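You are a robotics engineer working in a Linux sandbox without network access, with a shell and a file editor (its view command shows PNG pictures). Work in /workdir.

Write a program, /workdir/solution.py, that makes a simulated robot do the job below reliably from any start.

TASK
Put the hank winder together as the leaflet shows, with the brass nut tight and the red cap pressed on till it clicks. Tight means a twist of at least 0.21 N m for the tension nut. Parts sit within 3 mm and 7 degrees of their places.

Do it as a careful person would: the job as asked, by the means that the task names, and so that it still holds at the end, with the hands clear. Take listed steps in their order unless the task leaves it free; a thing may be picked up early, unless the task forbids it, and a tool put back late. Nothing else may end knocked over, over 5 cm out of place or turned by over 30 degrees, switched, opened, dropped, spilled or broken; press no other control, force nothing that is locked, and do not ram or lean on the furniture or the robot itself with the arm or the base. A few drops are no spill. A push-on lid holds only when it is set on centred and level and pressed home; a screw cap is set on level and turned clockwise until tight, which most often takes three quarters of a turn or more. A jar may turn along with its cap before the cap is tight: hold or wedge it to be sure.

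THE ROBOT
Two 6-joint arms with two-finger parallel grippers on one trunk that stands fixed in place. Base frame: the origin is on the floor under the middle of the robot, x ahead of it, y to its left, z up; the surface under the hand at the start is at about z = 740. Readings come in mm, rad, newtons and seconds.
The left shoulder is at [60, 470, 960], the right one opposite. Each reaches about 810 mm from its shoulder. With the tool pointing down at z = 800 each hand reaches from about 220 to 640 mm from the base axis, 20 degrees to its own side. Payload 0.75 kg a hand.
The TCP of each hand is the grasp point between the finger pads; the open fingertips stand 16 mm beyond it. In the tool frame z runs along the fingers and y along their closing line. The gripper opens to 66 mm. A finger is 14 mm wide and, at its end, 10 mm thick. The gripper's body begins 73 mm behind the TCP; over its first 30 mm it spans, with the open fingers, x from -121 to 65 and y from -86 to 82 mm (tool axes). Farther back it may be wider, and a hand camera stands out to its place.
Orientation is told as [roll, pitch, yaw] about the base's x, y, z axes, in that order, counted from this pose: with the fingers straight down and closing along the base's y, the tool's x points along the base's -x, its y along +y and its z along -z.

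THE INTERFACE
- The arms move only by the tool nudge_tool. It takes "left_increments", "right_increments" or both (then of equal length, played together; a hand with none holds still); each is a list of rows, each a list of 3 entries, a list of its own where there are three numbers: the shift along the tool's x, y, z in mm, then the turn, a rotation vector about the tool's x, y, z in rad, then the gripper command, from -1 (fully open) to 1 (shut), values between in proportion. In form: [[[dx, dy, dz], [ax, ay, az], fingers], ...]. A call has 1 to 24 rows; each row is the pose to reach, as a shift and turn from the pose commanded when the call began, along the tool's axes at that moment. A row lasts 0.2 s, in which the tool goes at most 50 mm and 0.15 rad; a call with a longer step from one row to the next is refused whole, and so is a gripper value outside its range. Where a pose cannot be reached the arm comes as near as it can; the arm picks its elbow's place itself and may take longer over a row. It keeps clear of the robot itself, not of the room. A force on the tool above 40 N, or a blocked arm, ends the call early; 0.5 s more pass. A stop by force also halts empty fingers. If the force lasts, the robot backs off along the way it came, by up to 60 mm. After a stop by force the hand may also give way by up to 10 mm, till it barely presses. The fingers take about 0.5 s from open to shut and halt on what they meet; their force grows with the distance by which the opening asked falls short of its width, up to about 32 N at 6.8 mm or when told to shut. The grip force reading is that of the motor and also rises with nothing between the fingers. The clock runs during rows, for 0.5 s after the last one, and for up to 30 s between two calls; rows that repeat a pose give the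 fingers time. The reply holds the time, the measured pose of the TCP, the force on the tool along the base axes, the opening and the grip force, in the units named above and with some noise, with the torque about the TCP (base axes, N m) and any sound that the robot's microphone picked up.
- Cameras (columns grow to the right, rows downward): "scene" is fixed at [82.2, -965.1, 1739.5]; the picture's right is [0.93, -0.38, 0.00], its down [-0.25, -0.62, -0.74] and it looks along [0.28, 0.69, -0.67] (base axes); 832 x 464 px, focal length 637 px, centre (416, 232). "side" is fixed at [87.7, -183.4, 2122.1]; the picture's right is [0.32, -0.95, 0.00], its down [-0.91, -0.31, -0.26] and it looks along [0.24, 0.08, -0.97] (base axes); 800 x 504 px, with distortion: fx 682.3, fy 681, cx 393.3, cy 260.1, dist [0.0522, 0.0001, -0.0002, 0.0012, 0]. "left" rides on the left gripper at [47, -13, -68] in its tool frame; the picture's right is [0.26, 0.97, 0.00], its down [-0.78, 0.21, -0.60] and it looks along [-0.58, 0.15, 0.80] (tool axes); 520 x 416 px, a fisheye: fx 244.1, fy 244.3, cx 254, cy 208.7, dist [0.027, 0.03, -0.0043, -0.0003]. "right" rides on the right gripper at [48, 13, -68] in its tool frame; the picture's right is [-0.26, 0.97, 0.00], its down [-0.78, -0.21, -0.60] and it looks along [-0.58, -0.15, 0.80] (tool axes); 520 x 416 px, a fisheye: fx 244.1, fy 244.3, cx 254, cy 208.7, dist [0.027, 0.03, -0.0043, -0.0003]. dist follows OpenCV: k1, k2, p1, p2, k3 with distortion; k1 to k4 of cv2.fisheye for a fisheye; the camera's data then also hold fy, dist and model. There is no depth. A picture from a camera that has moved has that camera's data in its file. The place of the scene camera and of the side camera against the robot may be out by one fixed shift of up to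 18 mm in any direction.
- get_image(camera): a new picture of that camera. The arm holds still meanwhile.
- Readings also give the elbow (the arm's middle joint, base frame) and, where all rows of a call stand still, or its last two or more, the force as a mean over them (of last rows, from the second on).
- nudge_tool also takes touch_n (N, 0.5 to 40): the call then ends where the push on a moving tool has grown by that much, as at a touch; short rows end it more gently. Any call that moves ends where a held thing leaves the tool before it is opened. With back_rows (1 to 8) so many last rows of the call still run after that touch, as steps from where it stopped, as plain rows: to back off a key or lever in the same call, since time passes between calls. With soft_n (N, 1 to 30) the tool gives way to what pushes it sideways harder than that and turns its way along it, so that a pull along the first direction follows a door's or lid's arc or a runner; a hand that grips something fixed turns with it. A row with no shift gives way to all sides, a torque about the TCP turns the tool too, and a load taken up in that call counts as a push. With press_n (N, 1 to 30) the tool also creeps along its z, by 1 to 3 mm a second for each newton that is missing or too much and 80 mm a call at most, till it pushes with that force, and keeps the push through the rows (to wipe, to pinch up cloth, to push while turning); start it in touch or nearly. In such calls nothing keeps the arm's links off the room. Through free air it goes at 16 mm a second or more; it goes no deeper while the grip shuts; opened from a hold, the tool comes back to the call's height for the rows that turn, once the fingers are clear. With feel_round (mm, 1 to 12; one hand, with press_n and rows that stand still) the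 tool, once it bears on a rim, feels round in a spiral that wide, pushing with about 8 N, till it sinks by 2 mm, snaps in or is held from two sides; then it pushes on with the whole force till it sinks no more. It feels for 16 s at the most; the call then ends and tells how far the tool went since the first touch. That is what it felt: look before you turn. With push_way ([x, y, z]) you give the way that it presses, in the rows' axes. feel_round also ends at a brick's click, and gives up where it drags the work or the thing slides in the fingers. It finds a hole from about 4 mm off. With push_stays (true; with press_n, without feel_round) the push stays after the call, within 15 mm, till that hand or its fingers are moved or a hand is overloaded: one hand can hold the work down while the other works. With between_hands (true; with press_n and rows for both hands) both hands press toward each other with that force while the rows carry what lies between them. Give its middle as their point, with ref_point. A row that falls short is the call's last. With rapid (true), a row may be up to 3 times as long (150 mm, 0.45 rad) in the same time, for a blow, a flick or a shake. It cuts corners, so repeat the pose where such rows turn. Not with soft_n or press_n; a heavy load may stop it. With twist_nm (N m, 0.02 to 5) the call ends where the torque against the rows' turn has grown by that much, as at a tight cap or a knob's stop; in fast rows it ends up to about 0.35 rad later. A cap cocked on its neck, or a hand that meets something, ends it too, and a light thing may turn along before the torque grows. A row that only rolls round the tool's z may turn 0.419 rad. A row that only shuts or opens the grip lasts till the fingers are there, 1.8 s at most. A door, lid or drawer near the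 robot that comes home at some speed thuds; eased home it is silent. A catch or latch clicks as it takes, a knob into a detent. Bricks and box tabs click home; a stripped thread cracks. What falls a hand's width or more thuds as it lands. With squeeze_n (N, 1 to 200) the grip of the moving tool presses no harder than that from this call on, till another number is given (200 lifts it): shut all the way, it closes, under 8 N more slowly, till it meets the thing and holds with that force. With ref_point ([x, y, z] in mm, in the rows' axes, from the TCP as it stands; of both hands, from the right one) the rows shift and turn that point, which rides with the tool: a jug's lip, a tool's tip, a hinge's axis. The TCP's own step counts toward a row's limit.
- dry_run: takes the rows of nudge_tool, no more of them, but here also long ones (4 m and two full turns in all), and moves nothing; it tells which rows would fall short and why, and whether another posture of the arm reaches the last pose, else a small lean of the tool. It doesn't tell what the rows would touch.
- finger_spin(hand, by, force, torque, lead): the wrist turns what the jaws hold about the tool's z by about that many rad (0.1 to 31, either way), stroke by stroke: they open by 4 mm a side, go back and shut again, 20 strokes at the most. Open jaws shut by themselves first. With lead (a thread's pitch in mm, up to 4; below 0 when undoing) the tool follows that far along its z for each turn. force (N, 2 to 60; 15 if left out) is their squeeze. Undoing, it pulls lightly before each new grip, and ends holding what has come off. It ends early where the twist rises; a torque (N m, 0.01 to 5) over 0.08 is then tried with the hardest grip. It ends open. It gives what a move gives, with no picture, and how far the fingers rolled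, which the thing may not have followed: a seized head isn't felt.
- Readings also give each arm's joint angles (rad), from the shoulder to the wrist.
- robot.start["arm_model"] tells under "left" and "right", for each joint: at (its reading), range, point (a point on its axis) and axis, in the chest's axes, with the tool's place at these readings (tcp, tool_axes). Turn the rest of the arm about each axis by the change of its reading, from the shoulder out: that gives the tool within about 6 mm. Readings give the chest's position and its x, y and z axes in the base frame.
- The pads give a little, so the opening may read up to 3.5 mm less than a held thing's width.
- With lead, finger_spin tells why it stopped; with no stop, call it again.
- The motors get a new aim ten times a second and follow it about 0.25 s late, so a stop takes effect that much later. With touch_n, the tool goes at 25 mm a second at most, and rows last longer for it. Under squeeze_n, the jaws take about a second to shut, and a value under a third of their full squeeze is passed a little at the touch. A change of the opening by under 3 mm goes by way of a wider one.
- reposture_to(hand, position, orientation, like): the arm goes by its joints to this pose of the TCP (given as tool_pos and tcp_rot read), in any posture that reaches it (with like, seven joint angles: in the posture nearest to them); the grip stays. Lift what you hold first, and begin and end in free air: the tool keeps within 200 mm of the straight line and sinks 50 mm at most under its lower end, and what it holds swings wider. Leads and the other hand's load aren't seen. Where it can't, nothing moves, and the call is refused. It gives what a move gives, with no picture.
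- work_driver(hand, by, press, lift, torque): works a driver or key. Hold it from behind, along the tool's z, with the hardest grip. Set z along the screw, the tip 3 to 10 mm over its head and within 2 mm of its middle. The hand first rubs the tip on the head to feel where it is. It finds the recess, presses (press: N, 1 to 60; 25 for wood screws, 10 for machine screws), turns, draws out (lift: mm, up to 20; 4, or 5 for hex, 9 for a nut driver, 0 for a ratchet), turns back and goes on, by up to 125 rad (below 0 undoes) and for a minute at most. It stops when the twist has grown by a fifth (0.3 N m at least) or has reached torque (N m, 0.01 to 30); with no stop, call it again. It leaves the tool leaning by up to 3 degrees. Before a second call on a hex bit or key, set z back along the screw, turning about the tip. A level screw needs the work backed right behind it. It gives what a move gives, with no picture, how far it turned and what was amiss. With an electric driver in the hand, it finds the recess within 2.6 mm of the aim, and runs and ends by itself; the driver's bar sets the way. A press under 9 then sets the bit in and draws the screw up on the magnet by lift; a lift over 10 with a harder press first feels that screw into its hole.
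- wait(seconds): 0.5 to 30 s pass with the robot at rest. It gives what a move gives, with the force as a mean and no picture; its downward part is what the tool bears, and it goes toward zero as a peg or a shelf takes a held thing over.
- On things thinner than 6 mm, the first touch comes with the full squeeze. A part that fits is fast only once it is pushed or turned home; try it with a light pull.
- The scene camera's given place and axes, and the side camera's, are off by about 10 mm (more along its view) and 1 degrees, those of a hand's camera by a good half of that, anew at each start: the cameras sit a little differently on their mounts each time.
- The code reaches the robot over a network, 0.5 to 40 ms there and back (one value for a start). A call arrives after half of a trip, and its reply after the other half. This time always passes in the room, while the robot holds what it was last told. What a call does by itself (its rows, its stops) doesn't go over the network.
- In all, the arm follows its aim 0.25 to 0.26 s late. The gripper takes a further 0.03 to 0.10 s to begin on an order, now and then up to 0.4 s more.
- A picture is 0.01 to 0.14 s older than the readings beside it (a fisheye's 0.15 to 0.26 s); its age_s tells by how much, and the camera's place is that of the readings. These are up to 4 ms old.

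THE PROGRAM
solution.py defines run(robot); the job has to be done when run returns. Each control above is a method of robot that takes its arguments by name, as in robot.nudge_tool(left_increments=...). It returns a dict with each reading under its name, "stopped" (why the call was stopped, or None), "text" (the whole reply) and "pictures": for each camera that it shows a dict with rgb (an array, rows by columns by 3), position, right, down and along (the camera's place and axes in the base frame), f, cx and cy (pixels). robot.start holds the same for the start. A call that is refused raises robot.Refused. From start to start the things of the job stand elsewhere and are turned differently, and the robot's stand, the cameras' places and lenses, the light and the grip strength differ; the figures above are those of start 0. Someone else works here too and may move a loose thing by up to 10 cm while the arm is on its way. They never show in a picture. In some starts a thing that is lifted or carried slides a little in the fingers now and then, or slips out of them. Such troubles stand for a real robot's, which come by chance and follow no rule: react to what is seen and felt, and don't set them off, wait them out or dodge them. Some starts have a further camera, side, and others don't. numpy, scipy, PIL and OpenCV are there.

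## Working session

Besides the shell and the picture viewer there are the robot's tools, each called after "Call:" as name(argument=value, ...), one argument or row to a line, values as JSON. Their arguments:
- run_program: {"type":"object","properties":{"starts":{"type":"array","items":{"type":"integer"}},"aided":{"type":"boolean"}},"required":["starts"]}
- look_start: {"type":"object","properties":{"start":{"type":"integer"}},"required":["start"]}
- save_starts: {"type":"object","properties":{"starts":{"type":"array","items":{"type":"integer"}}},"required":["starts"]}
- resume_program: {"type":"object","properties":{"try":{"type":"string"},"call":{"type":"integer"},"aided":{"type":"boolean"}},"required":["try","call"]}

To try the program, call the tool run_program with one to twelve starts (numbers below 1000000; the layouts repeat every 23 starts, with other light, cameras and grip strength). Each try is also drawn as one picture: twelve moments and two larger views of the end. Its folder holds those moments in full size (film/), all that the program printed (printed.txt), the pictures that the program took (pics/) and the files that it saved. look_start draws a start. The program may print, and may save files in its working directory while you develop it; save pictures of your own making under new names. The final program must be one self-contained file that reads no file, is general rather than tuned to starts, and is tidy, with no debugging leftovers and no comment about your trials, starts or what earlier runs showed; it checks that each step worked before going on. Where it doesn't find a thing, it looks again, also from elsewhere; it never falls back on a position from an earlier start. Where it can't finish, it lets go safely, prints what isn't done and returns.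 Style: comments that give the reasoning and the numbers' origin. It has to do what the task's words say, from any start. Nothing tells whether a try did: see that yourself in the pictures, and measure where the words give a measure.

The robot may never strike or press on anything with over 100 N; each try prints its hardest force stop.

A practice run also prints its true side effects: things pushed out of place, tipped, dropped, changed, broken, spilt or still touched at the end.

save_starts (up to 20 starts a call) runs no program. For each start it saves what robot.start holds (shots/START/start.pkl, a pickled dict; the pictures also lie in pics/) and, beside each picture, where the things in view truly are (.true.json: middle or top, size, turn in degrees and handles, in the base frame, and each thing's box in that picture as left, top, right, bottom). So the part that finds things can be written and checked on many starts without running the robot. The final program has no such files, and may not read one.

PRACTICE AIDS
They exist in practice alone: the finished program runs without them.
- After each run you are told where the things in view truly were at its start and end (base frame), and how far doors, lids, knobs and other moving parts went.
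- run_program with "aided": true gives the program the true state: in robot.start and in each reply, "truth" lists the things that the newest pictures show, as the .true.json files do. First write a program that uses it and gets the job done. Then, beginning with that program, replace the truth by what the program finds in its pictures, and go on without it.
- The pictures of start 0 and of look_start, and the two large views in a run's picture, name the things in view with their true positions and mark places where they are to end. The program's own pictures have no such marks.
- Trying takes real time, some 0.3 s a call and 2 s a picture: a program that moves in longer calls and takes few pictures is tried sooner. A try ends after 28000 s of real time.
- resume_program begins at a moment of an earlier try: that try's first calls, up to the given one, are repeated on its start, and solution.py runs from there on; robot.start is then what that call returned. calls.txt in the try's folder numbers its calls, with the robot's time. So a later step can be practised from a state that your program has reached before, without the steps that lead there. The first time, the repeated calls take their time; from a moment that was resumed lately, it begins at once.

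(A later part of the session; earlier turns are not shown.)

```bash
cd /workdir; cat src/f_plan.py src/g_worker.py; cat dbg.py
```

```text
# ------------------------------------------------------------------------------------------------ planning a move

# Where to take hold: x and z on the part, its width there, azimuth of the closing line, cost. The lower the hold,
# the more of the pads is on the part. The winding arm is taken by an end only to bring it nearer.
HOLDS = {
    WASHER: [(0, 6.5, 42, 0, 0), (0, 8.5, 42, 0, 0.4), (0, 10.5, 42, 0, 1.2)],
    SPOOL: [(0, 20, 56, 0, 0), (0, 28, 56, 0, 0.2), (0, 35, 56, 0, 0.8)],
    CONE: [(0, 5.8, 36, 0, 0), (0, 7.5, 36, 0, 0.6), (0, 9.2, 36, 0, 2)],
    NUT: [(0, 11, 32, 0, 0), (0, 13, 32, 0, 0.2), (0, 16, 32, 0, 1)],
    GUIDE: [(0, z, width, azimuth, cost) for z, cost in ((30, 0), (38, 0.2), (46, 0.8))
            for width, azimuth in ((12, 0), (18, 90))],
    BUSH: [(0, 13, 26, 0, 0), (0, 18, 26, 0, 0.2), (0, 23, 26, 0, 0.8)],
    ARM: [(0, 7, 28, 0, 0), (0, 11, 28, 0, 0.4)] + [(x, z, 28, 0, abs(x) / 50 + cost) for x in (-65, -35, 35, 65)
                                                    for z, cost in ((9, 0), (12, 1.5))],
    CAP: [(0, 7.5, 22, 0, 0), (0, 10, 22, 0, 0.3), (0, 13, 22, 0, 1)],
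    PEG: [(0, 23, 16, 0, 0), (0, 30, 16, 0, 0.6), (0, 40, 16, 0, 1), (0, 50, 16, 0, 1.3)],
}


def way_out(T):
    """The direction nearest to upward that keeps the fingers in their planes."""
    closing = T[..., :3, 1]
    return unit(Z - closing * closing[..., 2:])


class Grasp:
    """A way to hold a part. lean: between the tool's axis and the part's, about the closing line."""

    def __init__(self, shape, hold, lean):
        x, z, self.width, azimuth, cost = hold
        self.tool = at((x, 0, z)) @ about(Z, azimuth * DEG) @ about(Y, lean) @ POINTING_DOWN @ at(-BITE)
        self.lean, self.fits = lean, x == 0 and abs(lean) < 56 * DEG
        self.opening = min(OPEN, (2 * shape.radius if shape.round else self.width) + 14)  # 7 mm clear on either side
        self.cost = cost + 1.8 * min(abs(lean), np.pi - abs(lean)) ** 2


class Space:
    """Tells how good tool poses are, among all things but the part to be moved."""

    def __init__(self, room, part):
        others = room.heights(without=part)
        self.tight, self.wide = others.widened(2), others.widened(8)
        self.body = room.heights().widened(4)
        # As a last resort a fingertip may come down on the table or the board; the soft arm gives way.
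        self.last_resort = Heights(self.tight.z - 4 * (self.tight.z <= BOARD_TOP))

    def costs(self, hand, tools, opening, rise=60, picking=False, near=False):
        """Infinite where the gripper would touch, or where the pose or the one rise above it is out of reach.

        near: a pose that takes little moving is preferred.
        """
        costs = np.full(len(tools), np.inf)
        index = np.nonzero(axis_of(tools)[:, 2] < -np.cos(63 * DEG))[0]
        for up in (0, rise):
            index = index[room_to_limits(hand.joints_for(at(up * Z) @ tools[index])) > 0]
        fingers, ground = gripper_fingers(opening), self.last_resort if picking else self.tight
        for back in (0, 25) if picking else (0,):
            index = index[ground.gap(at(back * way_out(tools[index])) @ tools[index], fingers) > 1]
        index = index[(self.body if picking else self.wide).gap(tools[index], BODY) > 2]
        q, raised = (hand.joints_for(at(up * Z) @ tools[index]) for up in (0, rise))
        costs[index] = (0.8 * (self.wide.gap(tools[index], fingers[::3]) < 0)
                        + 6 * (self.tight.gap(tools[index], fingers[fingers[:, 2] > 0]) < 1)
                        + 0.5 * (self.wide.gap(tools[index], BODY[::5]) < 15)
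                        + 1.5 * abs(tools[index, 2, 1]) + 0.4 * (1 + axis_of(tools[index])[:, 2])
                        + 7 * np.maximum(STRETCHED - np.minimum(q, raised)[:, 2], 0)
                        + 2 * np.maximum(0.55 - q[:, 4], 0)  # a nearly straight wrist is singular too
                        + 0.15 * q[:, 3] ** 2 + 0.03 * q[:, 5] ** 2 + 0.8 * near * np.minimum(norm(q - hand.q), 0.8))
        return costs


class Seat:
    """Where a part is to be let go, as poses that will all do, and how far above that it meets its spindle or hole."""

    def __init__(self, poses, depth=0.0):
        self.poses, self.pose, self.depth, self.final = poses, poses[0], depth, depth > 0


class Move:
    """A part picked with a hand at a tool pose and taken to a seat."""

    def __init__(self, cost=np.inf, hand=None, grasp=None, tool=None, seat=None):
        self.cost, self.hand, self.grasp, self.tool, self.seat = cost, hand, grasp, tool, seat


class Planner:
    """Chooses how to get a part to its seat: at once, or by way of a free spot."""

    RELAY = 2.0  # the cost of setting a part down on the way

    def __init__(self, room, hands, part, seat):
        self.room, self.hands, self.part, self.shape, self.seat = room, hands, part, part.shape, seat
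        self.space = Space(room, part)
        self.grasps = [[Grasp(self.shape, hold, lean * DEG) for lean in range(-180, 180, 5)] for hold in HOLDS[self.shape]]
        self.upright = [[grasp for grasp in row[24:49:2] if grasp.fits] for row in self.grasps[:2]]
        self.known = {}

    def fitting_cost(self, hand, grasp):
        """Of putting the part in its seat with this grasp."""
        if grasp.fits and (hand, grasp) not in self.known:
            costs = self.space.costs(hand, self.seat.poses @ grasp.tool, grasp.opening, self.seat.depth + 25)
            reach = norm((place_of(self.seat.pose) - SHOULDER[hand.side])[:2])
            # A stretched arm is the less exact, and a leaning camera sees little of the base and of the part's tilt:
            # beyond about 25 degrees a relay is the better way.
            self.known[hand, grasp] = costs.min() + max(reach - 620, 0) / 40 + min(10 * grasp.lean ** 2, 5)
        return self.known.get((hand, grasp), np.inf)

    def picks(self, T, grasps, near=None, aside=0):
        """For each hand and grasp, the best way to pick the part up from pose T.

        aside: along the closing line, so that one finger comes down that much closer to the part.
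        """
        shape = self.shape
        if shape.round:  # so that one of the spins has the closing line level
            T = frame(Z + 1e-3 * X, axis_of(T), place_of(T))
        poses = np.concatenate([side @ spins(shape) for side in ([T, flipped(shape, T)] if shape.reversible else [T])])
        variants = [(poses, 0)]
        if shape is ARM:  # it rolls into line with the pads as they close, which lets the tool lean across it
            variants += [(poses @ at(shape.middle) @ about(X, skew * DEG) @ at(-shape.middle), 0.07 * abs(skew))
                         for skew in (7, -7, 14, -14, 18, -18, 22, -22, 26, -26)]
        elif abs(T[2, 2]) < 0.7:  # a thin part on its side leaves little room under its axis
            variants.append((at(2.5 * Z) @ poses, 0.6))
        extra = np.repeat([cost for _, cost in variants], len(poses))
        poses = np.concatenate([poses for poses, _ in variants])
        moves = []
        for hand in self.hands:
            for row in grasps:
                tools = poses @ np.array([grasp.tool for grasp in row])[:, None] @ at(aside * Y)
                costs = self.space.costs(hand, tools.reshape(-1, 4, 4), row[0].opening, picking=True, near=hand is near)
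                costs = costs.reshape(len(row), -1) + extra + 0.7 * (near not in (None, hand))
                for failed in self.part.failed:  # what has not worked gives way to something else
                    costs += (norm(place_of(tools - failed)) < 12) & (norm(norm((tools - failed)[..., :3, :3])) < 0.45)
                moves += [Move(cost.min() + grasp.cost, hand, grasp, tool[cost.argmin()])
                          for grasp, cost, tool in zip(row, costs, tools) if cost.min() < np.inf]
        return sorted(moves, key=lambda move: move.cost)

    def direct(self, picks):
        best = Move()
        for move in picks:
            if move.cost < best.cost and move.cost + self.fitting_cost(move.hand, move.grasp) < best.cost:
                best = Move(move.cost + self.fitting_cost(move.hand, move.grasp), move.hand, move.grasp, move.tool, self.seat)
        return best

    def free_spots(self, away_from):
        """Flat, roomy spots on or beside the board, as well within both arms' reach as may be."""
        board, base = place_of(self.room.board), place_of(self.room.base)
        reach = min(self.shape.radius, 30) + 8
        spots = grid(board[0] + np.arange(-165, 100, 8), np.arange(base[1], board[1] + 130, 8), [0])
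        heights = self.space.tight
        spots[:, 2] = heights.under(spots)
        flat = heights.widened(reach).under(spots) - heights.widened(0.6 * reach, cv2.erode).under(spots) < 1
        spots = spots[flat & (spots[:, 2] < BOARD_TOP + 1) & (spots[:, 0] > self.room.near_edge + 55)]
        for place in away_from:
            spots = spots[norm(spots[:, :2] - place[:2]) > 120]
        right, left = (norm((spots - SHOULDER[side])[:, :2]) for side in ("right", "left"))
        costs = np.maximum(right - 560, 0) / 40 + np.maximum(left - 560, 0) / 80
        for margin in (12, 25, 45):
            costs += np.minimum((heights.widened(reach + margin).under(spots) - spots[:, 2]) / 30, 0.5)
        chosen = []
        for spot in spots[np.argsort(costs)]:
            if len(chosen) < (8 if self.shape is ARM else 4) and all(norm(spot - other) > 40 for other in chosen):
                chosen.append(spot)
        return chosen

    def set_down(self, spot, tilt, grasp):
        """The part's poses, all round, resting on spot with its axis tilted about the closing line."""
        T = about(grasp.tool[:3, 1], tilt) @ at(-self.shape.middle)
        return at(spot - Z * apply(T, self.shape.solid)[:, 2].min()) @ about(Z, np.arange(0, 360, 15) * DEG) @ T

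    def onward_cost(self, T):
        """Of the move that follows once the part rests at T, if there is room for it.

        A further relay counts about 6, and 9 if the part could not even be stood upright from there.
        """
        key = tuple(np.r_[place_of(T), axis_of(T), T[:2, 0] ** 2, T[0, 0] * T[1, 0]][:6 if self.shape.round else 9].round(2))
            self.known[key] = np.inf
            if self.space.wide.gap(T[None], self.shape.solid[::7]) > -1:
                picks = self.picks(T, self.upright[:1 if self.shape is ARM else 2])
                further = np.inf if self.shape is ARM else min([9] + [5.5 + 0.3 * move.cost for move in picks])
                self.known[key] = min(self.direct(picks).cost, further)

    def relay(self, picks, best, away_from):
        """Set the part down upright, or so nearly that it falls upright; failing that, on its side."""
        # A peg stands on its thin pin only if set down straight; the squat parts right themselves from 25 degrees.
        slack = () if self.shape in (PEG, GUIDE, ARM) else (8, -8, 16, -16, 24, -24)
        tilts = [(tilt, 0.06 * abs(tilt)) for tilt in (0, *slack)]
        if self.shape is not ARM:
            tilts += [(tilt, 3 + 0.03 * (abs(tilt) - 90)) for tilt in (90, -90, 105, -105)]
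        for spot in self.free_spots(away_from):
            for move in picks:
                for tilt, penalty in tilts:
                    cost = move.cost + self.RELAY + penalty
                    tool = move.grasp.tool
                    if cost < best.cost and axis_of(about(tool[:3, 1], tilt * DEG) @ tool)[2] < -0.49:
                        poses = self.set_down(spot, tilt * DEG, move.grasp)
                        rests = self.set_down(spot, round(tilt / 90) * 90 * DEG, move.grasp)
                        costs = cost + self.space.costs(move.hand, poses @ tool, move.grasp.opening)
                        costs += [self.onward_cost(T) if so_far < best.cost else np.inf for T, so_far in zip(rests, costs)]
                        if costs.min() < best.cost:
                            seat = Seat(poses[costs < costs.min() + 0.6])
                            best = Move(costs.min(), move.hand, move.grasp, move.tool, seat)
        return best

    def plan(self, near=None, away_from=()):
        """The first move of the best way to the seat, or else to a spot away_from some places; None if there is none."""
        for aside in (0, 4, -4):
            picks = self.picks(self.part.pose, self.grasps, near, aside)
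            best = Move() if away_from else self.direct(picks)
            if picks and best.cost > self.RELAY + picks[0].cost:
                best = self.relay(picks, best, away_from)
            if best.hand:
                return best
        return None
# ------------------------------------------------------------------------------------------------ moving and looking

class Worker:
    """Moves the hands about the room without touching anything, and looks at things."""

    def __init__(self, robot):
        self.calibration, self.sounds = Calibration(), []
        self.hands = [Hand(robot, side, self.calibration, self.sounds) for side in ("right", "left")]
        self.right, self.left = self.hands
        self.room = Room(self.calibration)
        self.swept = []  # the pictures of the last sweep

    def rest_pose(self, hand):
        """Above the arm's own foot, clear of the table and of the other arm."""
        return at(SHOULDER[hand.side] + (220, 0, 70)) @ POINTING_DOWN

    def rest(self, hand):
        if norm(place_of(hand.tool) - place_of(self.rest_pose(hand))) > 60:
            self.cross(hand, self.rest_pose(hand))

    def travel(self, hand, goal):
        self.rest(self.left if hand is self.right else self.right)
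        self.cross(hand, goal)

    def cross(self, hand, goal):
        """Go up as far as needed, across and down to goal."""
        heights = self.room.heights().widened(10)
        points = np.vstack([BODY, gripper_fingers(round(max(hand.opening, hand.width)))])
        if hand.load:
            points = np.vstack([points, apply(hand.load.pose, hand.load.part.shape.solid[::9])])
        pace = 22 if hand.load else 26
        for _ in range(3):
            start = hand.tool
            if norm(place_of(goal - start)[:2]) > 80:  # a tall part may have been moved into the way
                heights = Heights(np.maximum(heights.z, TALLEST))
            for rise, drop in sorted(grid(*[(0, 15, 30, 50, 75, 100, 140, 200)] * 2), key=sum):
                over, above = at(rise * Z) @ start, at(drop * Z) @ goal
                if heights.gap(np.array([over, above]), points).min() > 10:
                    path = hand.line(above, pace, over)
                    if heights.gap(hand.tool_at(path), points).min() > 10:
                        break
            else:
                raise Trouble("no free way")
            path = [*(hand.line(over, pace) if rise else []), *path, *(hand.line(goal, pace, above) if drop else [])]
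            if hand.play(path + path[-1:]):
                return
            hand.go(at(25 * Z) @ hand.tool, 10)
            pace = 14
        raise Trouble("the way is blocked")

    def look(self, hand, calibrating=False):
        view = hand.look()
        self.calibration.add(view, 45 if calibrating else 16)
        if calibrating:
            self.calibration.refine(view)
        return view

    def find_plates(self):
        """Find the base and the board from high up: once they are known, first near where they were."""
        calibration, known = self.calibration, bool(self.calibration.views)
        for attempt, (x, y) in enumerate(((400, -120), (400, -250), (340, -30), (480, -200), (420, -400), (400, -120))):
            self.travel(self.right, at((x, y, 1050)) @ POINTING_DOWN)
            view, before = self.right.look(), (calibration.state.copy(), calibration.information)
            if known and attempt < 2:
                calibration.loosen(BASE, 15)
                calibration.loosen(BOARD, 3)
            else:
                calibration.find_plates(view)
            calibration.add(view, 45)
            if view.fixes(BASE) and (known or view.fixes(BOARD)):
                self.room.map_fixtures()
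                return view
            calibration.state, calibration.information = before
        raise Trouble("the base and the parts board are not to be seen")

    def look_at_base(self, hand, slid):
        """A picture from just over the base, which may have slid by about so much since the last one."""
        self.calibration.loosen(BASE, slid)
        view = self.look(hand)
        if BASE not in view.edges:
            self.calibration.loosen(BASE, 8)
            self.calibration.add(view, 45)
        self.room.map_fixtures()
        return view

    def check_base(self, hand):
        """A picture after the hand has worked on the base. If that leaves the base's place open, it is found anew."""
        view = self.look_at_base(hand, 2.5)
        if not view.fixes(BASE):
            self.find_plates()
            view.locate()
        return view

    def look_at(self, spot, distance, earlier=(), hands=None, varied=False):
        """Take a picture of spot with the tool distance from it, from another direction than the earlier ones.

        varied: from wrist angles unlike those of the pictures so far, which is what calibration needs.
        """
        azimuth, lean, roll = grid(np.arange(0, 360, 30), (0, 15, 30, 45), np.arange(0, 360, 30)).T * DEG
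        heights = self.room.heights().widened(14)
        for back in (distance, distance + 50, distance + 100):
            poses = at(spot) @ about(Z, azimuth) @ about(Y, -lean) @ about(Z, roll) @ POINTING_DOWN @ at(-back * Z)
            options = []
            for hand in hands or self.hands:
                q = hand.joints_for(poses)
                eyes = apply(poses, np.array([[48.0, 0, -68]]))[:, 0]
                cost = (0.2 * norm(q - hand.q) + 0.5 * lean + 0.5 * np.maximum(abs(q[:, 3]) - 0.9, 0)
                        + 7 * np.maximum(STRETCHED - q[:, 2], 0))
                for view in earlier:
                    cost += 4 * np.maximum(35 * DEG - angle(eyes - spot, view.eye - spot), 0)
                if varied:
                    used = [view.q for view in self.calibration.views if view.hand is hand] + [hand.q]
                    cost -= np.min([norm((q - other) * (1, 1, 1, 1.5, 1.5, 0.6)) for other in used], 0)
                # Until an arm is calibrated, and the parts are found, the hand keeps well above the tallest part.
                usable = (room_to_limits(q) > 0.05) & (place_of(poses)[:, 2] > (870 if varied else 0))
                options += [(cost[k], hand, poses[k]) for k in np.nonzero(usable)[0]]
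            for _, hand, goal in sorted(options, key=lambda option: option[0]):
                if heights.gap(goal[None], np.vstack([BODY, gripper_fingers(OPEN)]))[0] > 18:
                    if hand.opening < OPEN:
                        hand.grip(OPEN)
                    self.travel(hand, goal)
                    return self.look(hand, varied)
        return None

    def sweep(self, varied=False):
        """Pictures of the whole work area, each hand taking the spots on its side."""
        board, base = self.room.board, self.room.base
        plan = [(self.right, base, ((0, -80), (-60, 60), (70, 100))),
                (self.right, board, ((130, -160), (130, -60), (20, -90), (-130, -140), (-110, -30), (0, 0))),
                (self.left, board, ((-130, 150), (0, 160), (130, 160), (140, 50), (110, -60), (0, -40), (-90, -110),
                                    (-120, 40)))]
        views = [self.look_at(apply(plate, np.array([x, y, BOARD_TOP])), 150, self.swept, [hand], varied)
                 for hand, plate, spots in plan for x, y in spots]
        self.swept = [view for view in views if view]
        return self.swept

    def survey(self):
        """Find the plates from high up, calibrate both arms on them, then find the leaflet and the parts."""
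        view = self.find_plates()
        self.calibration.refine(view)
        self.travel(self.left, at((380, self.room.board[1, 3] + 80, 1040)) @ POINTING_DOWN)
        views = [view, self.look(self.left, True)] + self.sweep(True)
        for view in views:
            view.locate()
        self.room.leaflet = find_leaflet(views)
        self.room.near_edge, self.room.left_edge = find_table(views, place_of(self.room.board))
        self.room.map_fixtures()
        self.room.find(self.room.parts, views)
        missing = [part for part in self.room.parts if part.pose is None]
        if missing:
            self.search(missing)

    def confirm(self, part, view):
        """Sharpen a part's pose with a new picture. False if that picture does not show it there."""
        shape = part.shape
        for old in part.views:
            old.locate()
        views = [view] + [old for old in part.views if angle(old.eye - part.middle, view.eye - part.middle) > 15 * DEG][:3]
        spot = np.r_[part.middle[:2], apply(part.pose, shape.solid)[:, 2].min()]
        fit = self.room.fit(shape, views, np.concatenate([[part.pose], resting_poses(shape, spot)]))
        if not Fit(shape, [view], fit.pose[None], (1.5, 1.2), (0.3, 0.3, 0.3, 0.01, 0.01, 0.01)).good:
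            return False
        part.pose, part.views = fit.pose, views
        return True

    def search(self, parts, spot=None):
        """Look for parts round spot, and then everywhere."""
        views = []
        if spot is not None:
            for distance in (130, 190):
                for _ in range(2):
                    views += filter(None, [self.look_at(spot, distance, views)])
                self.room.find(parts, views)
                parts = [part for part in parts if part.pose is None]
                if not parts:
                    return
        self.room.find(parts, views + self.sweep())
import pickle,time,traceback,builtins
np.set_printoptions(precision=1,suppress=True,linewidth=170)
LIMIT=2600; import resource
LOG=[]; CALLS=[]; EXTRA={'calls':CALLS}; NOW={'t':0,'n':0}; JOB=[]
_say=open('say.txt','w'); _tr=open('trace.txt','w')
def say(*a): builtins.print('%d %.0f'%(NOW['n'],NOW['t']),*a,file=_say,flush=True)
def print(*a,**k):
    if 'file' not in k: say('PRINT',*a)
    if 'file' in k or re.match('The winder is|Not done|CRASH|pics',str(a[0])): builtins.print(*a,**k)
_look=Hand.look
def look(self):
    v=_look(self); d={k:getattr(v,k) for k in('q','width','focal','centre','dist','read_mount','white')}; d.update(png=cv2.imencode('.jpg',v.raw,[cv2.IMWRITE_JPEG_QUALITY,99,cv2.IMWRITE_JPEG_SAMPLING_FACTOR,cv2.IMWRITE_JPEG_SAMPLING_FACTOR_444])[1],side=self.side,tag=EXTRA.get('tag',''),truth=self.reading.get('truth'),time=self.reading['time'],state=self.calibration.state.copy(),load=self.load and (self.load.part.shape.name,self.load.tool,self.load.pose),call=NOW['n'],parts=[(p.pose,p.fitted) for p in JOB[0].room.parts]); v.n=len(LOG); v.log=d; LOG.append(d); return v
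Hand.look=look
def save(job): r=job.room; EXTRA['room']=(r.leaflet,r.near_edge,r.left_edge); pickle.dump((LOG,job.calibration.state,EXTRA),open('log.pkl','wb'))
def deg(a): return np.round(np.degrees(a),1)
def desc(T,shape): return '%s %s tilt %.0f'%(shape.name,apply(T,shape.middle).round(1),np.degrees(angle(axis_of(T),Z))) if T is not None else shape.name+' NONE'
class Spy:
    def __init__(s,r): s.r=r; s.start=r.start; s.Refused=r.Refused
    def __getattr__(s,name):
        def call(**k):
            o=getattr(s.r,name)(**k); NOW['n']+=1
            if name=='get_image':
                if 'heard' in o.get('text',''): say('! image heard')
                return o
            if o['time']>LIMIT: raise SystemError('time limit')
            NOW['t']=o['time']; side=k.get('hand') or ('left' if 'left_increments' in k else 'right')
            rows=k.get(side+'_increments',[]); extra=[l for l in o['text'].split('\n') if not re.match(r'(left_|right_|time|chest|\w+ joints allow|stops so far)',l)]
            print(NOW['n'],'%.1f'%o['time'],side[0],len(rows),{a:b for a,b in k.items() if 'incr' not in a} or '',np.array(o[side+'_tool_pos']),'F',np.array(o[side+'_ft_force']),'w',o[side+'_width'],'q',np.array2string(np.array(o[side+'_joint angles'])[[0,1,3,4,5,6]],precision=2),' '.join(extra)[:300],file=_tr,flush=True)
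            if o['stopped'] or 'heard' in o['text'] or 'out of reach' in o['text']: say('!',side[0],re.sub(r'stopped in row|\(\w+ hand\)|\(the readings.*?\)|; the commanded.*?one','',' '.join(extra))[:120])
            return o
        return call
def wrap(cls,name,after=None,before=None):
    f=getattr(cls,name)
    def g(self,*a,**k):
        b=before(self,*a,**k) if before else None; n=NOW['n']; r=f(self,*a,**k)
        if after: after(self,r,b,NOW['n']-n,*a,**k)
        return r
    setattr(cls,name,g)
F=lambda h:np.array(h.reading[h.side+'_ft_force'])
wrap(Worker,'__init__',lambda s,*a:JOB.append(s))
wrap(Worker,'survey',lambda s,*a:say('survey',len(LOG),'leaflet',s.room.leaflet is not None and place_of(s.room.leaflet),'missing',[p.shape.name for p in s.room.parts if p.pose is None]))
wrap(Worker,'search',lambda s,r,b,n,parts,*a:say('search',len(LOG),[desc(p.pose,p.shape) for p in parts]))
wrap(Worker,'find_plates',lambda s,*a:say('plates',s.calibration.state[30:]))
wrap(Worker,'look_at_base',lambda s,r,b,*a:(BASE not in r.edges or norm(s.calibration.state[33:35]-b[33:35])>1) and say('base',r.n,BASE in r.edges,(s.calibration.state-b)[33:]*(1,1,57.3)),lambda s,*a:s.calibration.state.copy())
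wrap(Handler,'take',lambda s,r,b,n,p,m:say('took w',m.hand.width),lambda s,p,m:say('MOVE',len(LOG)-1,desc(p.pose,p.shape),m.hand.side[0],'lean %.0f z %.0f'%(np.degrees(np.arctan2(-m.grasp.tool[0,2]-m.grasp.tool[1,2],-m.grasp.tool[2,2])),apply(m.grasp.tool,BITE)[2]),'cost %.1f'%m.cost,'final' if m.seat.final else 'relay tilt %.0f'%np.degrees(angle(axis_of(m.seat.pose),Z))))
wrap(Handler,'straddle',lambda s,r,b,n,p,m:say(' miss',m.hand.miss(m.tool,BITE)))
def _m(s,r,b,n,l,v):
    v.log['seen']=r; v.log['by']=_caller()
    if r is None: return say(' inhand',v.n,'NONE')
    d=r@inv(l.pose); e=place_of(v.tool@r-s.seat_of(l.part).pose); say(' inhand',v.n,apply(d,BITE)-BITE,'tilt',deg(turn_of(d)[1]),'err %s'%e if norm(e)<15 else '')
wrap(Handler,'measure',_m)
import inspect as _i
def _caller(): return _i.currentframe().f_back.f_back.f_back.f_code.co_name
wrap(Hand,'lower',lambda h,r,b,n,g,p,step,*a:_caller()!='straddle' and say('  lower',_caller(),step,'from',b,'to',h.miss(g,p),'F %.0f'%F(h)[2]),lambda h,g,p,*a:h.miss(g,p))
wrap(Assembler,'seen_seated',lambda s,r,b,n,p,v:say('SEEN' if r else 'NOT SEEN',p.shape.name,v[0].n,'+%d'%n if n else ''))
wrap(Assembler,'enter',lambda s,r,b,n,h,*a:say(' enter',r is not None,'calls',n,'fr',h.friction))
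wrap(Assembler,'seated',lambda s,r,b,n,p,T:_caller()=='insert' and say(' held',len(LOG)-1,place_of(T-s.seat_of(p).pose),'' if r else 'DOUBT'))
wrap(Assembler,'search_winder',lambda s,r,b,n,p:say('on winder',len(LOG),desc(p.pose,p.shape)))
wrap(Assembler,'press_with_fingertips',lambda s,*a:say('FINGERTIPS',s.cap_holds))
TW=[]
wrap(Assembler,'twist',lambda s,r,*a:TW.append(round(r*100)))
wrap(Assembler,'screw_down',lambda s,*a:(say('screw',s.nut_tight,TW),TW.clear()))
wrap(Assembler,'tighten',lambda s,r,b,n,h:TW.append('=%.2f w %.1f %.1f'%(r,b,h.width)),lambda s,h:(TW.append('T'),h.width)[1])
wrap(Assembler,'press',lambda s,r,b,n,h,t,p:say(' press',n,s.cap_holds,h.miss(t,p)))
wrap(Assembler,'straighten',lambda s,*a:say('STRAIGHTENED'))
wrap(Handler,'follow_arm',lambda s,*a:say(' arm',deg(turn_of(inv(s.seat_of(s.part(ARM)).pose)@s.part(ARM).pose)[2]),place_of(inv(s.seat_of(s.part(ARM)).pose)@s.part(ARM).pose)))
_run=run
def run(robot):
    try: _run(Spy(robot))
    except Exception: say(traceback.format_exc()); print('CRASH')
    finally:
        save(JOB[0]); print('pics',len(LOG),'cpu %.0f'%time.process_time(),'mem',resource.getrusage(0).ru_maxrss//1024,'fitted',sum(p.fitted for p in JOB[0].room.parts))
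```

```bash
cd /workdir; cat t34.py; cat off.py; cat t31.py; cat t32.py; cat e.sh s.sh tr.sh
```

```text
from off import *
import sys,glob
BAR=Shape("bar", 16, [BLUE], True).boxed(160, 28, 16); R=[]
for f in sorted(glob.glob(f'runs/{sys.argv[1]}_start*/log.pkl')):
    run=f.split('/')[1]; V,cal,hs=loadat(run); job=Assembler.__new__(Assembler); job.room=Room(cal)
    for n,v in enumerate(V):
        tr=[t['yaw'] for t in v.truth or [] if t['name']=='winding arm']
        if not v.parts[6][1] or not tr or norm(v.eye[:2]-v.after[33:35]+(0,65))>200 or v.eye[2]>1060: continue
        cal.state=v.after; seat=job.seat_of(job.part(ARM)).pose; row=[]
        for shape in (ARM,BAR):
            f=Fit(shape,[v],seat@about(Z,np.arange(-90,90,5)*DEG),(4,3,2,1.2,.8),(.3,.3,.1,.001,.001,.2))
            row+=[(np.degrees(turn_of(inv(seat)@f.pose)[2])-tr[0])%180-90,f.quality,f.score,f.edges]
        R.append(row+[v.shaded])
        if abs(row[0])>.9 or abs(row[4])>.9 or row[5]<.35 or row[6]<8: print(run,n,np.array(R[-1]))
R=np.array(R); print(len(R),R.mean(0),R.std(0),np.percentile(R,5,0))
import pickle,sys
import lib
from lib import *
from mont import mont
from crop import crop
from calv import grid as drawgrid
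np.set_printoptions(precision=2,suppress=True,linewidth=170)
class FakeHand:
    def __init__(s,side,cal): s.load=None; s.side=side; s.calibration=cal; s.casts=[]; s.slots=slice(0,15) if side=='left' else slice(15,30)
    tool_at=Hand.tool_at; joints_for=Hand.joints_for
def load(run):
    LOG,state=pickle.load(open(f'runs/{run}/log.pkl','rb'))[:2]; cal=Calibration(); cal.state=state; hs={s:FakeHand(s,cal) for s in SHOULDER}; V=[]
    for d in LOG:
        v=View.__new__(View); v.__dict__.update(d); v.raw=d['raw'] if 'raw' in d else cv2.imdecode(d['png'],1); v.hand=hs[d['side']]; v.edges={}; v.shaded=bool(d.get('load')); v.locate(); V.append(v)
    return V,cal,hs
def plane(v,T,u,w,ur,wr,k,gamma=.6,step=10):
    U,W=np.meshgrid(np.arange(*ur,1/k),np.arange(wr[1],wr[0],-1/k)); P=apply(T,(U[...,None]*u+W[...,None]*w).reshape(-1,3)).reshape(U.shape+(3,))
    im=sample(v.raw,v.project(P))[...,::-1]; im=(255*(im/255.)**gamma).astype(np.uint8)
    return drawgrid(im,ur[0],-wr[1],k,step,ysign=-1)
from tab import truth
def gauge(cal,s):
    th={t['name']:t for t in truth(s)}; b=th['winder parts board']
    return BOARD.pose(cal.state)@inv(pose((b['yaw']+90)*DEG*Z,(*b['centre'][:2],0)))
def loadold(s):
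    fn=f'v/old{s}.pkl'
    import os
    if not os.path.exists(fn):
        log,pics=pickle.load(open(f'runs/006_start{s}/log.pkl','rb')); cal=Calibration(); hs={k:FakeHand(k,cal) for k in SHOULDER}; W=[]; found=False
        for p in [p for p in pics if p['cam']=='right']+[p for p in pics if p['cam']=='left']:
            h=hs[p['cam']]; h.q=inverse(h.side,read_pose(p['state'],h.side)); h.width=p['state'][h.side+'_width']; v=View(h,p); v.balance(); W.append(v)
            if not found: found=cal.find_plates(v)
            if found and h.width>60: cal.add(v,True)
        os.makedirs(f'runs/old_start{s}',exist_ok=True)
        pickle.dump(([dict({k:getattr(v,k) for k in('q','width','raw','focal','centre','dist','read_mount','white')},side=v.hand.side,tag='') for v in W if v.width>60],cal.state),open(f'runs/old_start{s}/log.pkl','wb')); open(fn,'w')
    return load(f'old_start{s}')
NAMES={'cork drag washer':WASHER,'feed spool':SPOOL,'tension cone':CONE,'line guide':GUIDE,'arm bush':BUSH,'winding arm':ARM,'hank peg':PEG,'tension nut':NUT,'spindle cap':CAP}
def overlay(v,shape,T,size=200,r=None,text=''):
    c=apply(T,shape.middle); uv=v.project(c); r=244/norm(v.eye-c)*(r or max(shape.radius,shape.height/2)*1.35+8); im=crop(v.raw[...,::-1].copy(),*uv,r,size)
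    e=shape.edges; eye=apply(inv(T),v.eye); a,b=(dot(eye-e[:,:3],e[:,k:k+3])>.05*norm(eye-shape.middle)*(e[:,15]>0) for k in(6,9)); m=((a!=b)|a&(e[:,15]>0))&shape.unhidden(e[:,:3],eye)
    W=apply(T,e[m,:3]); U=v.project(W)
    for u,ok in zip((U-uv)*size/(2*r)+size/2-.5,v.shows(W)): cv2.circle(im,(int(u[0]*16),int(u[1]*16)),12,(255,0,255) if ok else (0,128,0),-1,cv2.LINE_AA,4)
    cv2.putText(im,text,(2,12),0,.42,(0,255,255)); return im
def best_views(V,c,n=3):
    W=sorted([v for v in V if v.clear(v.project(c+15*np.vstack([np.eye(3),-np.eye(3)]))).all()],key=lambda v:norm(v.eye-c)); out=[]
    for v in W:
        if len(out)<n and all(angle(v.eye-c,w.eye-c)>.3 for w in out): out.append(v)
    return out
def getrun(s): return load(f'008_start{s}') if s in(0,22) else loadold(s)
import glob as _g
def getrun(s):
    r=[f.split('/')[1] for f in sorted(_g.glob(f'runs/*_start{s}/log.pkl')) if not f.startswith(('runs/old','runs/00') ) or f.startswith(('runs/008','runs/009'))]
    for run in r[::-1]:
        try:
            o=load(run)
            if len(o[0])>=15: return o
        except Exception: pass
    return loadold(s)
def loadat(run):
    """views located with the state that followed them"""
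    V,cal,hs=load(run); S=[v.state for v in V[1:]]+[cal.state]
    for v,s in zip(V,S): v.after=s; v.locate(s)
    return V,cal,hs
SH={s.name:s for s in NAMES.values()}
def inhand(v):
    name,gt,T0=v.load; shape=SH[name]
    G=np.array([at(BITE+sh)@about(Y,t*DEG)@at(-BITE)@inv(gt) for sh in [(0,0,0)]+[(x,0,z) for x in(-4,4) for z in(-4,4)] for t in(0,-12,12,-28,28)])
    return shape,Fit(shape,[v],v.tool@G,(4,3,2,1.2,.8),(6,.5,6,.015,.3,.015),v.tool)
from mc import *
job,V=scene('018_start21',83); p=job.room.parts[6]; print(why(job,p))
pl=job.planner(p); sp=pl.space; shape=ARM; T=p.pose
base=np.concatenate([side@spins(shape) for side in [T,flipped(shape,T)]])
for h in job.hands:
  for row,hold in zip(pl.grasps,HOLDS[ARM]):
    for skew in (0,7,-7,14,-14,21,-21):
      for aside in (0,4,-4):
        poses=base @ at(shape.middle) @ about(X, skew * DEG) @ at(-shape.middle)
        t=(poses@np.array([g.tool for g in row])[:,None]@at(aside*Y)).reshape(-1,4,4); le=np.repeat([round(g.lean/DEG) for g in row],len(poses))
        ok=(axis_of(t)[:,2]<-np.cos(63*DEG))&(room_to_limits(h.joints_for(t))>0)
        if ok.any():
            t=t[ok]; g=sp.tight.gap(t,gripper_fingers(42)); b=sp.body.gap(t,BODY); k=np.minimum(g,b).argmax()
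            if min(g[k],b[k])>-5: print(h.side,hold[:2],skew,aside,'lean',le[ok][k],'gap %.1f body %.1f'%(g[k],b[k]),'bite',apply(t[k],BITE).round(),'rise ok',room_to_limits(h.joints_for(at(60*Z)@t[k]))>0)
from off import *
import sys,glob
# measured arm turn against the truth, view by view
for f in sorted(glob.glob(f'runs/{sys.argv[1]}_start*/log.pkl')):
    run=f.split('/')[1]; L,st,EX=pickle.load(open(f,'rb')); o=[]
    job=Assembler.__new__(Assembler); cal=Calibration(); job.room=Room(cal)
    for n,d in enumerate(L):
        if not d['parts'][6][1] or not d['truth']: continue
        nx=L[n+1] if n+1<len(L) else None
        T=(nx or d)['parts'][6][0]; cal.state=(nx or d)['state']
        tr={t['name']:t for t in d['truth']}
        if 'winding arm' in tr:
            m=np.degrees(turn_of(inv(job.seat_of(job.part(ARM)).pose)@T)[2]); m=(m+90)%180-90
            o.append('%d:%.1f/%d'%(n,m,(tr['winding arm']['yaw'])%180-90))
    print(run,' '.join(o))
#!/bin/bash
# events only
./s.sh $1 ${2:-0} ${3:-99999} ${4:-140} | grep -v -E ' lower | miss | took | enter True calls ([0-9]|1[0-9]) | held [0-9]+ \[[^]]*\] *$| SEEN [a-z ]+ [0-9]+ *$' | sed 's/ fr \[.*//' | awk '!/inhand/ || /NONE/ || ($NF>5 || $NF<-5)'
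#!/bin/bash
# s.sh run [from] [to]: compact say log
grep -E '^[0-9]+ [0-9]+ |Error|File' runs/$1/say.txt | awk -v a=${2:-0} -v b=${3:-99999} '($1+0>=a && $1+0<=b) || /Error|File/' | sed 's/\.\( \|\]\)/\1/g; s/  */ /g; s/\[ /[/g; s/ \]/]/g; s/; the commanded pose is now the measured one//g' | cut -c1-${4:-150}
#!/bin/bash
awk -v a=$2 -v b=$3 '$1+0>=a && $1+0<=b' runs/$1/trace.txt | sed 's/  */ /g; s/\[ /[/g; s/ \]/]/g; s/; the commanded pose is now the measured one//g; s/(the readings[^)]*)//' | cut -c1-${4:-200}
```

```bash
cd /workdir; ./s.sh 019_start21 500 1000 170 | head -90
```

```text
504 914 lower set_down 2.5 from [0.6 -0.3 12.7] to [0.7 -0.6 1.6] F 9
515 930 search 68 ['peg [352 -145.7 749.7] tilt 89']
515 930 PRINT The line guide: not where it was: peg.
519 939 plates [470.3 96.7 -0 460.2 -265.4 -0]
522 944 MOVE 69 line guide [345.3 -0.5 775.1] tilt 0 r lean -0 z 30 cost 0.0 final
531 956 miss [0.7 0.5 1]
533 959 took w 17.1
537 967 inhand 70 [1.7 0.4 -0.3] tilt 0.3 
548 978 lower enter 2.5 from [-0.9 -1.1 12.3] to [0.8 0.3 6] F 14
556 986 lower enter 2.5 from [0.1 -0.2 13.7] to [1.9 2.5 9.9] F 10
567 997 lower enter 2.5 from [0.2 -0.2 13.8] to [0.5 -0.6 6.3] F 7
581 1011 lower enter 2.5 from [-1 0.1 15.4] to [0.5 0.6 0] F 5
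581 1011 enter True calls 44 fr [1.4 1.1 0.6 1.8 0.7 1.3]
585 1014 lower insert 3 from [0 0 11] to [0.6 0.2 1] F 8
587 1015 inhand 71 [0.8 0.3 -0.8] tilt 0.1 err [-0.3 -0.9 1.7]
587 1015 held 71 [-0.3 -0.9 1.7] 
596 1030 plates [470.1 96.4 -0 460.3 -265.7 -0]
596 1030 SEEN line guide 72 
606 1051 search 77 ['bush [395.6 70.5 763.1] tilt 0']
606 1051 MOVE 76 bush [395.6 70.5 763.1] tilt 0 r lean -20 z 13 cost 1.6 final
614 1070 miss [0.5 0.6 -0.4]
616 1073 took w 24.2
620 1084 inhand 77 [-0.9 -0 0.2] tilt -0.4 
629 1093 lower enter 2.5 from [-0.2 -0.1 15.4] to [0.3 1 1] F 6
629 1093 enter True calls 9 fr [1.4 1.2 0.5 1.8 0.5 1.8]
633 1100 lower insert 12 from [0 0 41.6] to [0.2 -0.1 0.7] F 6
636 1103 lower insert 3 from [0.2 0.1 4.8] to [0.3 -0 -0.3] F 8
638 1104 inhand 78 [-0.2 -0.2 0.3] tilt -0.8 err [1 0.9 -0.7]
638 1104 held 78 [1 0.9 -0.7] 
647 1124 plates [470.3 96.4 -0 460.3 -265.7 -0]
647 1124 SEEN bush 79 
652 1138 MOVE 81 winding arm [638 49.8 748.3] tilt 0 l lean 25 z 12 cost 15.2 relay tilt 0
659 1148 PRINT The winding arm: the fingers are held up.
664 1162 plates [470.4 96.6 -0 460.3 -265.7 -0]
669 1174 MOVE 83 winding arm [638 49.7 748.5] tilt 0 l lean -15 z 12 cost 15.0 relay tilt 0
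679 1186 ! l 2 : the force on the tool passed its limit at 40 N 
682 1190 PRINT The winding arm: the fingers are held up.
687 1202 plates [469.2 96.2 -0 460.4 -265.9 -0]
692 1216 MOVE 85 winding arm [638.3 49.7 748.4] tilt 0 l lean 15 z 12 cost 16.1 relay tilt 0
699 1226 PRINT The winding arm: the fingers are held up.
704 1239 plates [469.1 96.4 -0 460.4 -265.7 -0]
709 1254 MOVE 87 winding arm [638.4 49.7 748.4] tilt 0 l lean -35 z 12 cost 16.3 relay tilt 0
718 1266 PRINT The winding arm: the fingers are held up.
723 1280 plates [468.9 96.2 -0 460.1 -265.8 -0]
728 1295 MOVE 89 winding arm [638.5 49.7 748.4] tilt 0 l lean 20 z 12 cost 15.2 relay tilt 0
740 1309 PRINT The winding arm: the fingers are held up.
745 1323 plates [470.7 99.1 -0 460.2 -266.4 -0]
750 1335 MOVE 91 winding arm [638.5 49.7 748.4] tilt 0 l lean -15 z 12 cost 16.3 relay tilt 0
758 1346 PRINT The winding arm: the fingers are held up.
763 1358 plates [471.6 99.3 -0 460.1 -265.8 -0]
768 1372 MOVE 93 winding arm [638.5 49.6 748.4] tilt 0 l lean 15 z 12 cost 17.2 relay tilt 0
776 1382 PRINT The winding arm: the fingers are held up.
781 1396 plates [471.6 99.1 -0 460.2 -266 -0]
786 1408 MOVE 95 winding arm [638.6 49.6 748.4] tilt 0 l lean -15 z 12 cost 17.3 relay tilt 0
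795 1420 PRINT The winding arm: the fingers are held up.
800 1432 plates [470.9 99.5 -0 460.2 -266.1 -0]
805 1446 MOVE 97 winding arm [638.7 49.5 748.3] tilt 0 l lean 35 z 12 cost 17.2 relay tilt 0
812 1456 PRINT The winding arm: the fingers are held up.
817 1470 plates [470.9 99.7 -0 460.2 -265.8 -0]
822 1485 MOVE 99 winding arm [638.6 49.6 748.3] tilt 0 l lean -35 z 12 cost 17.3 relay tilt 0
829 1493 ! l 2 : the force on the tool passed its limit at 40 N 
832 1497 PRINT The winding arm: the fingers are held up.
837 1512 plates [471.2 99.3 -0 460.3 -266 -0]
842 1526 MOVE 101 winding arm [638.5 49.6 748.3] tilt 0 l lean 15 z 12 cost 18.2 relay tilt 0
850 1536 PRINT The winding arm: the fingers are held up.
855 1550 plates [471.2 99.2 -0 460.1 -266.1 -0]
860 1562 MOVE 103 winding arm [638.6 49.6 748.4] tilt 0 l lean -15 z 12 cost 18.3 relay tilt 0
867 1571 ! l 2 : the force on the tool passed its limit at 40 N 
870 1575 PRINT The winding arm: the fingers are held up.
875 1587 plates [471.2 99.3 -0 460.3 -266.2 -0]
875 1587 PRINT Not done: the winding arm could not be put on Not on the winder: winding arm, red cap, peg, peg.
876 1592 PRINT pics 105 cpu 51 mem 319 fitted 6
```

```bash
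cd /workdir; cat mc.py | head -40; sed -i "s/scene('018_start21',83)/scene('019_start21',81)/" t31.py; python t31.py | head -70; ./tr.sh 019_start21 652 660 220
```

```text
from t30 import *
def make(seed):
    r=np.random.default_rng(seed); cal=Calibration(); hs={s:FakeHand(s,cal) for s in SHOULDER}
    bx=460+r.choice([0,0,0,0,-50,50]); by=-265+r.choice([0,0,0,-100,100,50,-50])
    cal.state[30:]=bx+10+r.normal()*8,by+360+r.normal()*5,r.normal()*.015,bx,by,0
    job=Assembler.__new__(Assembler); job.calibration=cal; job.room=room=Room(cal)
    room.leaflet=pose(r.uniform(-13,13)*DEG*Z,(bx+r.uniform(210,300),by+r.uniform(40,290),TABLE)); room.near_edge=bx-177; room.left_edge=by+572
    job.hands=[hs['right'],hs['left']]; job.right,job.left=job.hands
    for h in job.hands: h.q=np.array([0,-.47,2.1,0,1.5,0])
    room.map_fixtures()
    for k in (6,4,1,0,2,3,5,7,8,9):
        p=room.parts[k]; s=p.shape
        if s is GUIDE: p.pose=room.board@pose(90*DEG*Z,(90,-125,749)); continue
        H=room.heights(); W=H.widened(1)
        while True:
            xy=place_of(room.board)[:2]+(r.uniform(-190,200),r.uniform(-222,205))
            lying=r.random()<{BUSH:.5,PEG:.5,CAP:.3,NUT:.1,SPOOL:.1}.get(s,0)
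            T=about(Z,r.uniform(0,6.3))@about(Y,lying*(84 if s is PEG else 90)*DEG)@at(-s.middle)
            level=749 if np.all(abs(apply(inv(room.board),np.r_[xy,0])[:2])<BOARD.half-3) else 740
            T=at(np.r_[xy,level-apply(T,s.solid)[:,2].min()])@T; P=apply(T,s.solid)
            if W.gap(T[None],s.solid)[0]>-.3 and room.on_table(np.r_[xy,0][None])[0] and (apply(inv(room.leaflet),P)[:,0]<-25).all() and min(norm(xy-S[:2]) for S in SHOULDER.values())<690: break
        p.pose=T
    return job
def why(job,p):
    pl=job.planner(p); sp=pl.space; shape=p.shape; T=p.pose; o=''
    if shape.round: T=frame(Z+1e-3*X,axis_of(T),place_of(T))
    poses=np.concatenate([side@spins(shape) for side in([T,flipped(shape,T)] if shape.reversible else [T])])
    if shape is ARM: poses=np.concatenate([poses @ at(shape.middle) @ about(X, skew * DEG) @ at(-shape.middle) for skew in (0,7, -7, 14, -14, 21, -21)])
    for h in job.hands:
        n=np.zeros(5,int)
        for row in pl.grasps:
            t=(poses@np.array([g.tool for g in row])[:,None]).reshape(-1,4,4); g=row[0]
            t=t[axis_of(t)[:,2]<-np.cos(63*DEG)]
            t=t[room_to_limits(h.joints_for(t))>0]; n[0]+=len(t)
            t=t[room_to_limits(h.joints_for(at(60*Z)@t))>0]; n[1]+=len(t)
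            t=t[sp.tight.gap(t,gripper_fingers(g.opening))>1]; n[2]+=len(t)
            t=t[sp.tight.gap(at(25*way_out(t))@t,gripper_fingers(g.opening))>1]; n[3]+=len(t)
            t=t[sp.body.gap(t,BODY)>2]; n[4]+=len(t)
        o+=' %s%s'%(h.side[0],n.tolist())
    return o+' picks %d'%len(pl.picks(p.pose,pl.grasps))
 r[0, 0, 0, 0, 0] l[4, 4, 0, 0, 0] picks 10
left (-65, 12) 21 0 lean -25 gap -2.1 body 24.6 bite [644. 115. 752.] rise ok True
left (-65, 12) 21 -4 lean -20 gap -3.2 body 30.5 bite [641. 115. 750.] rise ok True
left (65, 12) -21 0 lean 25 gap -1.9 body 27.8 bite [644. 115. 752.] rise ok True
left (65, 12) -21 4 lean 20 gap -3.1 body 32.0 bite [641. 115. 750.] rise ok True
653 1140.5 l 6 [632.8 123.6 772.7] F [-22.7 10.2 5.] w 41.9 q [0.46 1.1 0.81 0.41 0.78 1.58] 
654 1142.2 l 6 [636. 124.9 765.8] F [-28.4 14.5 8.4] w 41.8 q [0.46 1.12 0.79 0.41 0.78 1.57] 
655 1143.1 l 2 [638.8 123.6 766.] F [-18.4 9. 9.6] w 41.8 q [0.46 1.13 0.78 0.42 0.77 1.56] 
656 1144.0 l 2 [639. 123.9 765.6] F [-2.6 1.2 6.2] w 41.7 q [0.46 1.13 0.78 0.41 0.77 1.59] 
657 1145.0 l 2 [639.1 123.9 765.8] F [-21.1 9.4 8.9] w 41.5 q [0.46 1.13 0.78 0.41 0.77 1.59] 
658 1145.9 l 2 [639.8 123.2 765.9] F [-3.2 2.5 10.7] w 42.4 q [0.46 1.13 0.78 0.41 0.76 1.58] 
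659 1147.8 l 7 [631. 126.1 784.2] F [22.7 -9.9 -7.7] w 41.8 q [0.46 1.04 0.89 0.41 0.73 1.57] 
660 1153.2 l 24 [436.5 329.1 956.5] F [14.8 -6.8 -0.8] w 41.8 q [0.3 0.06 1.87 0.13 0.99 0.76] 
```

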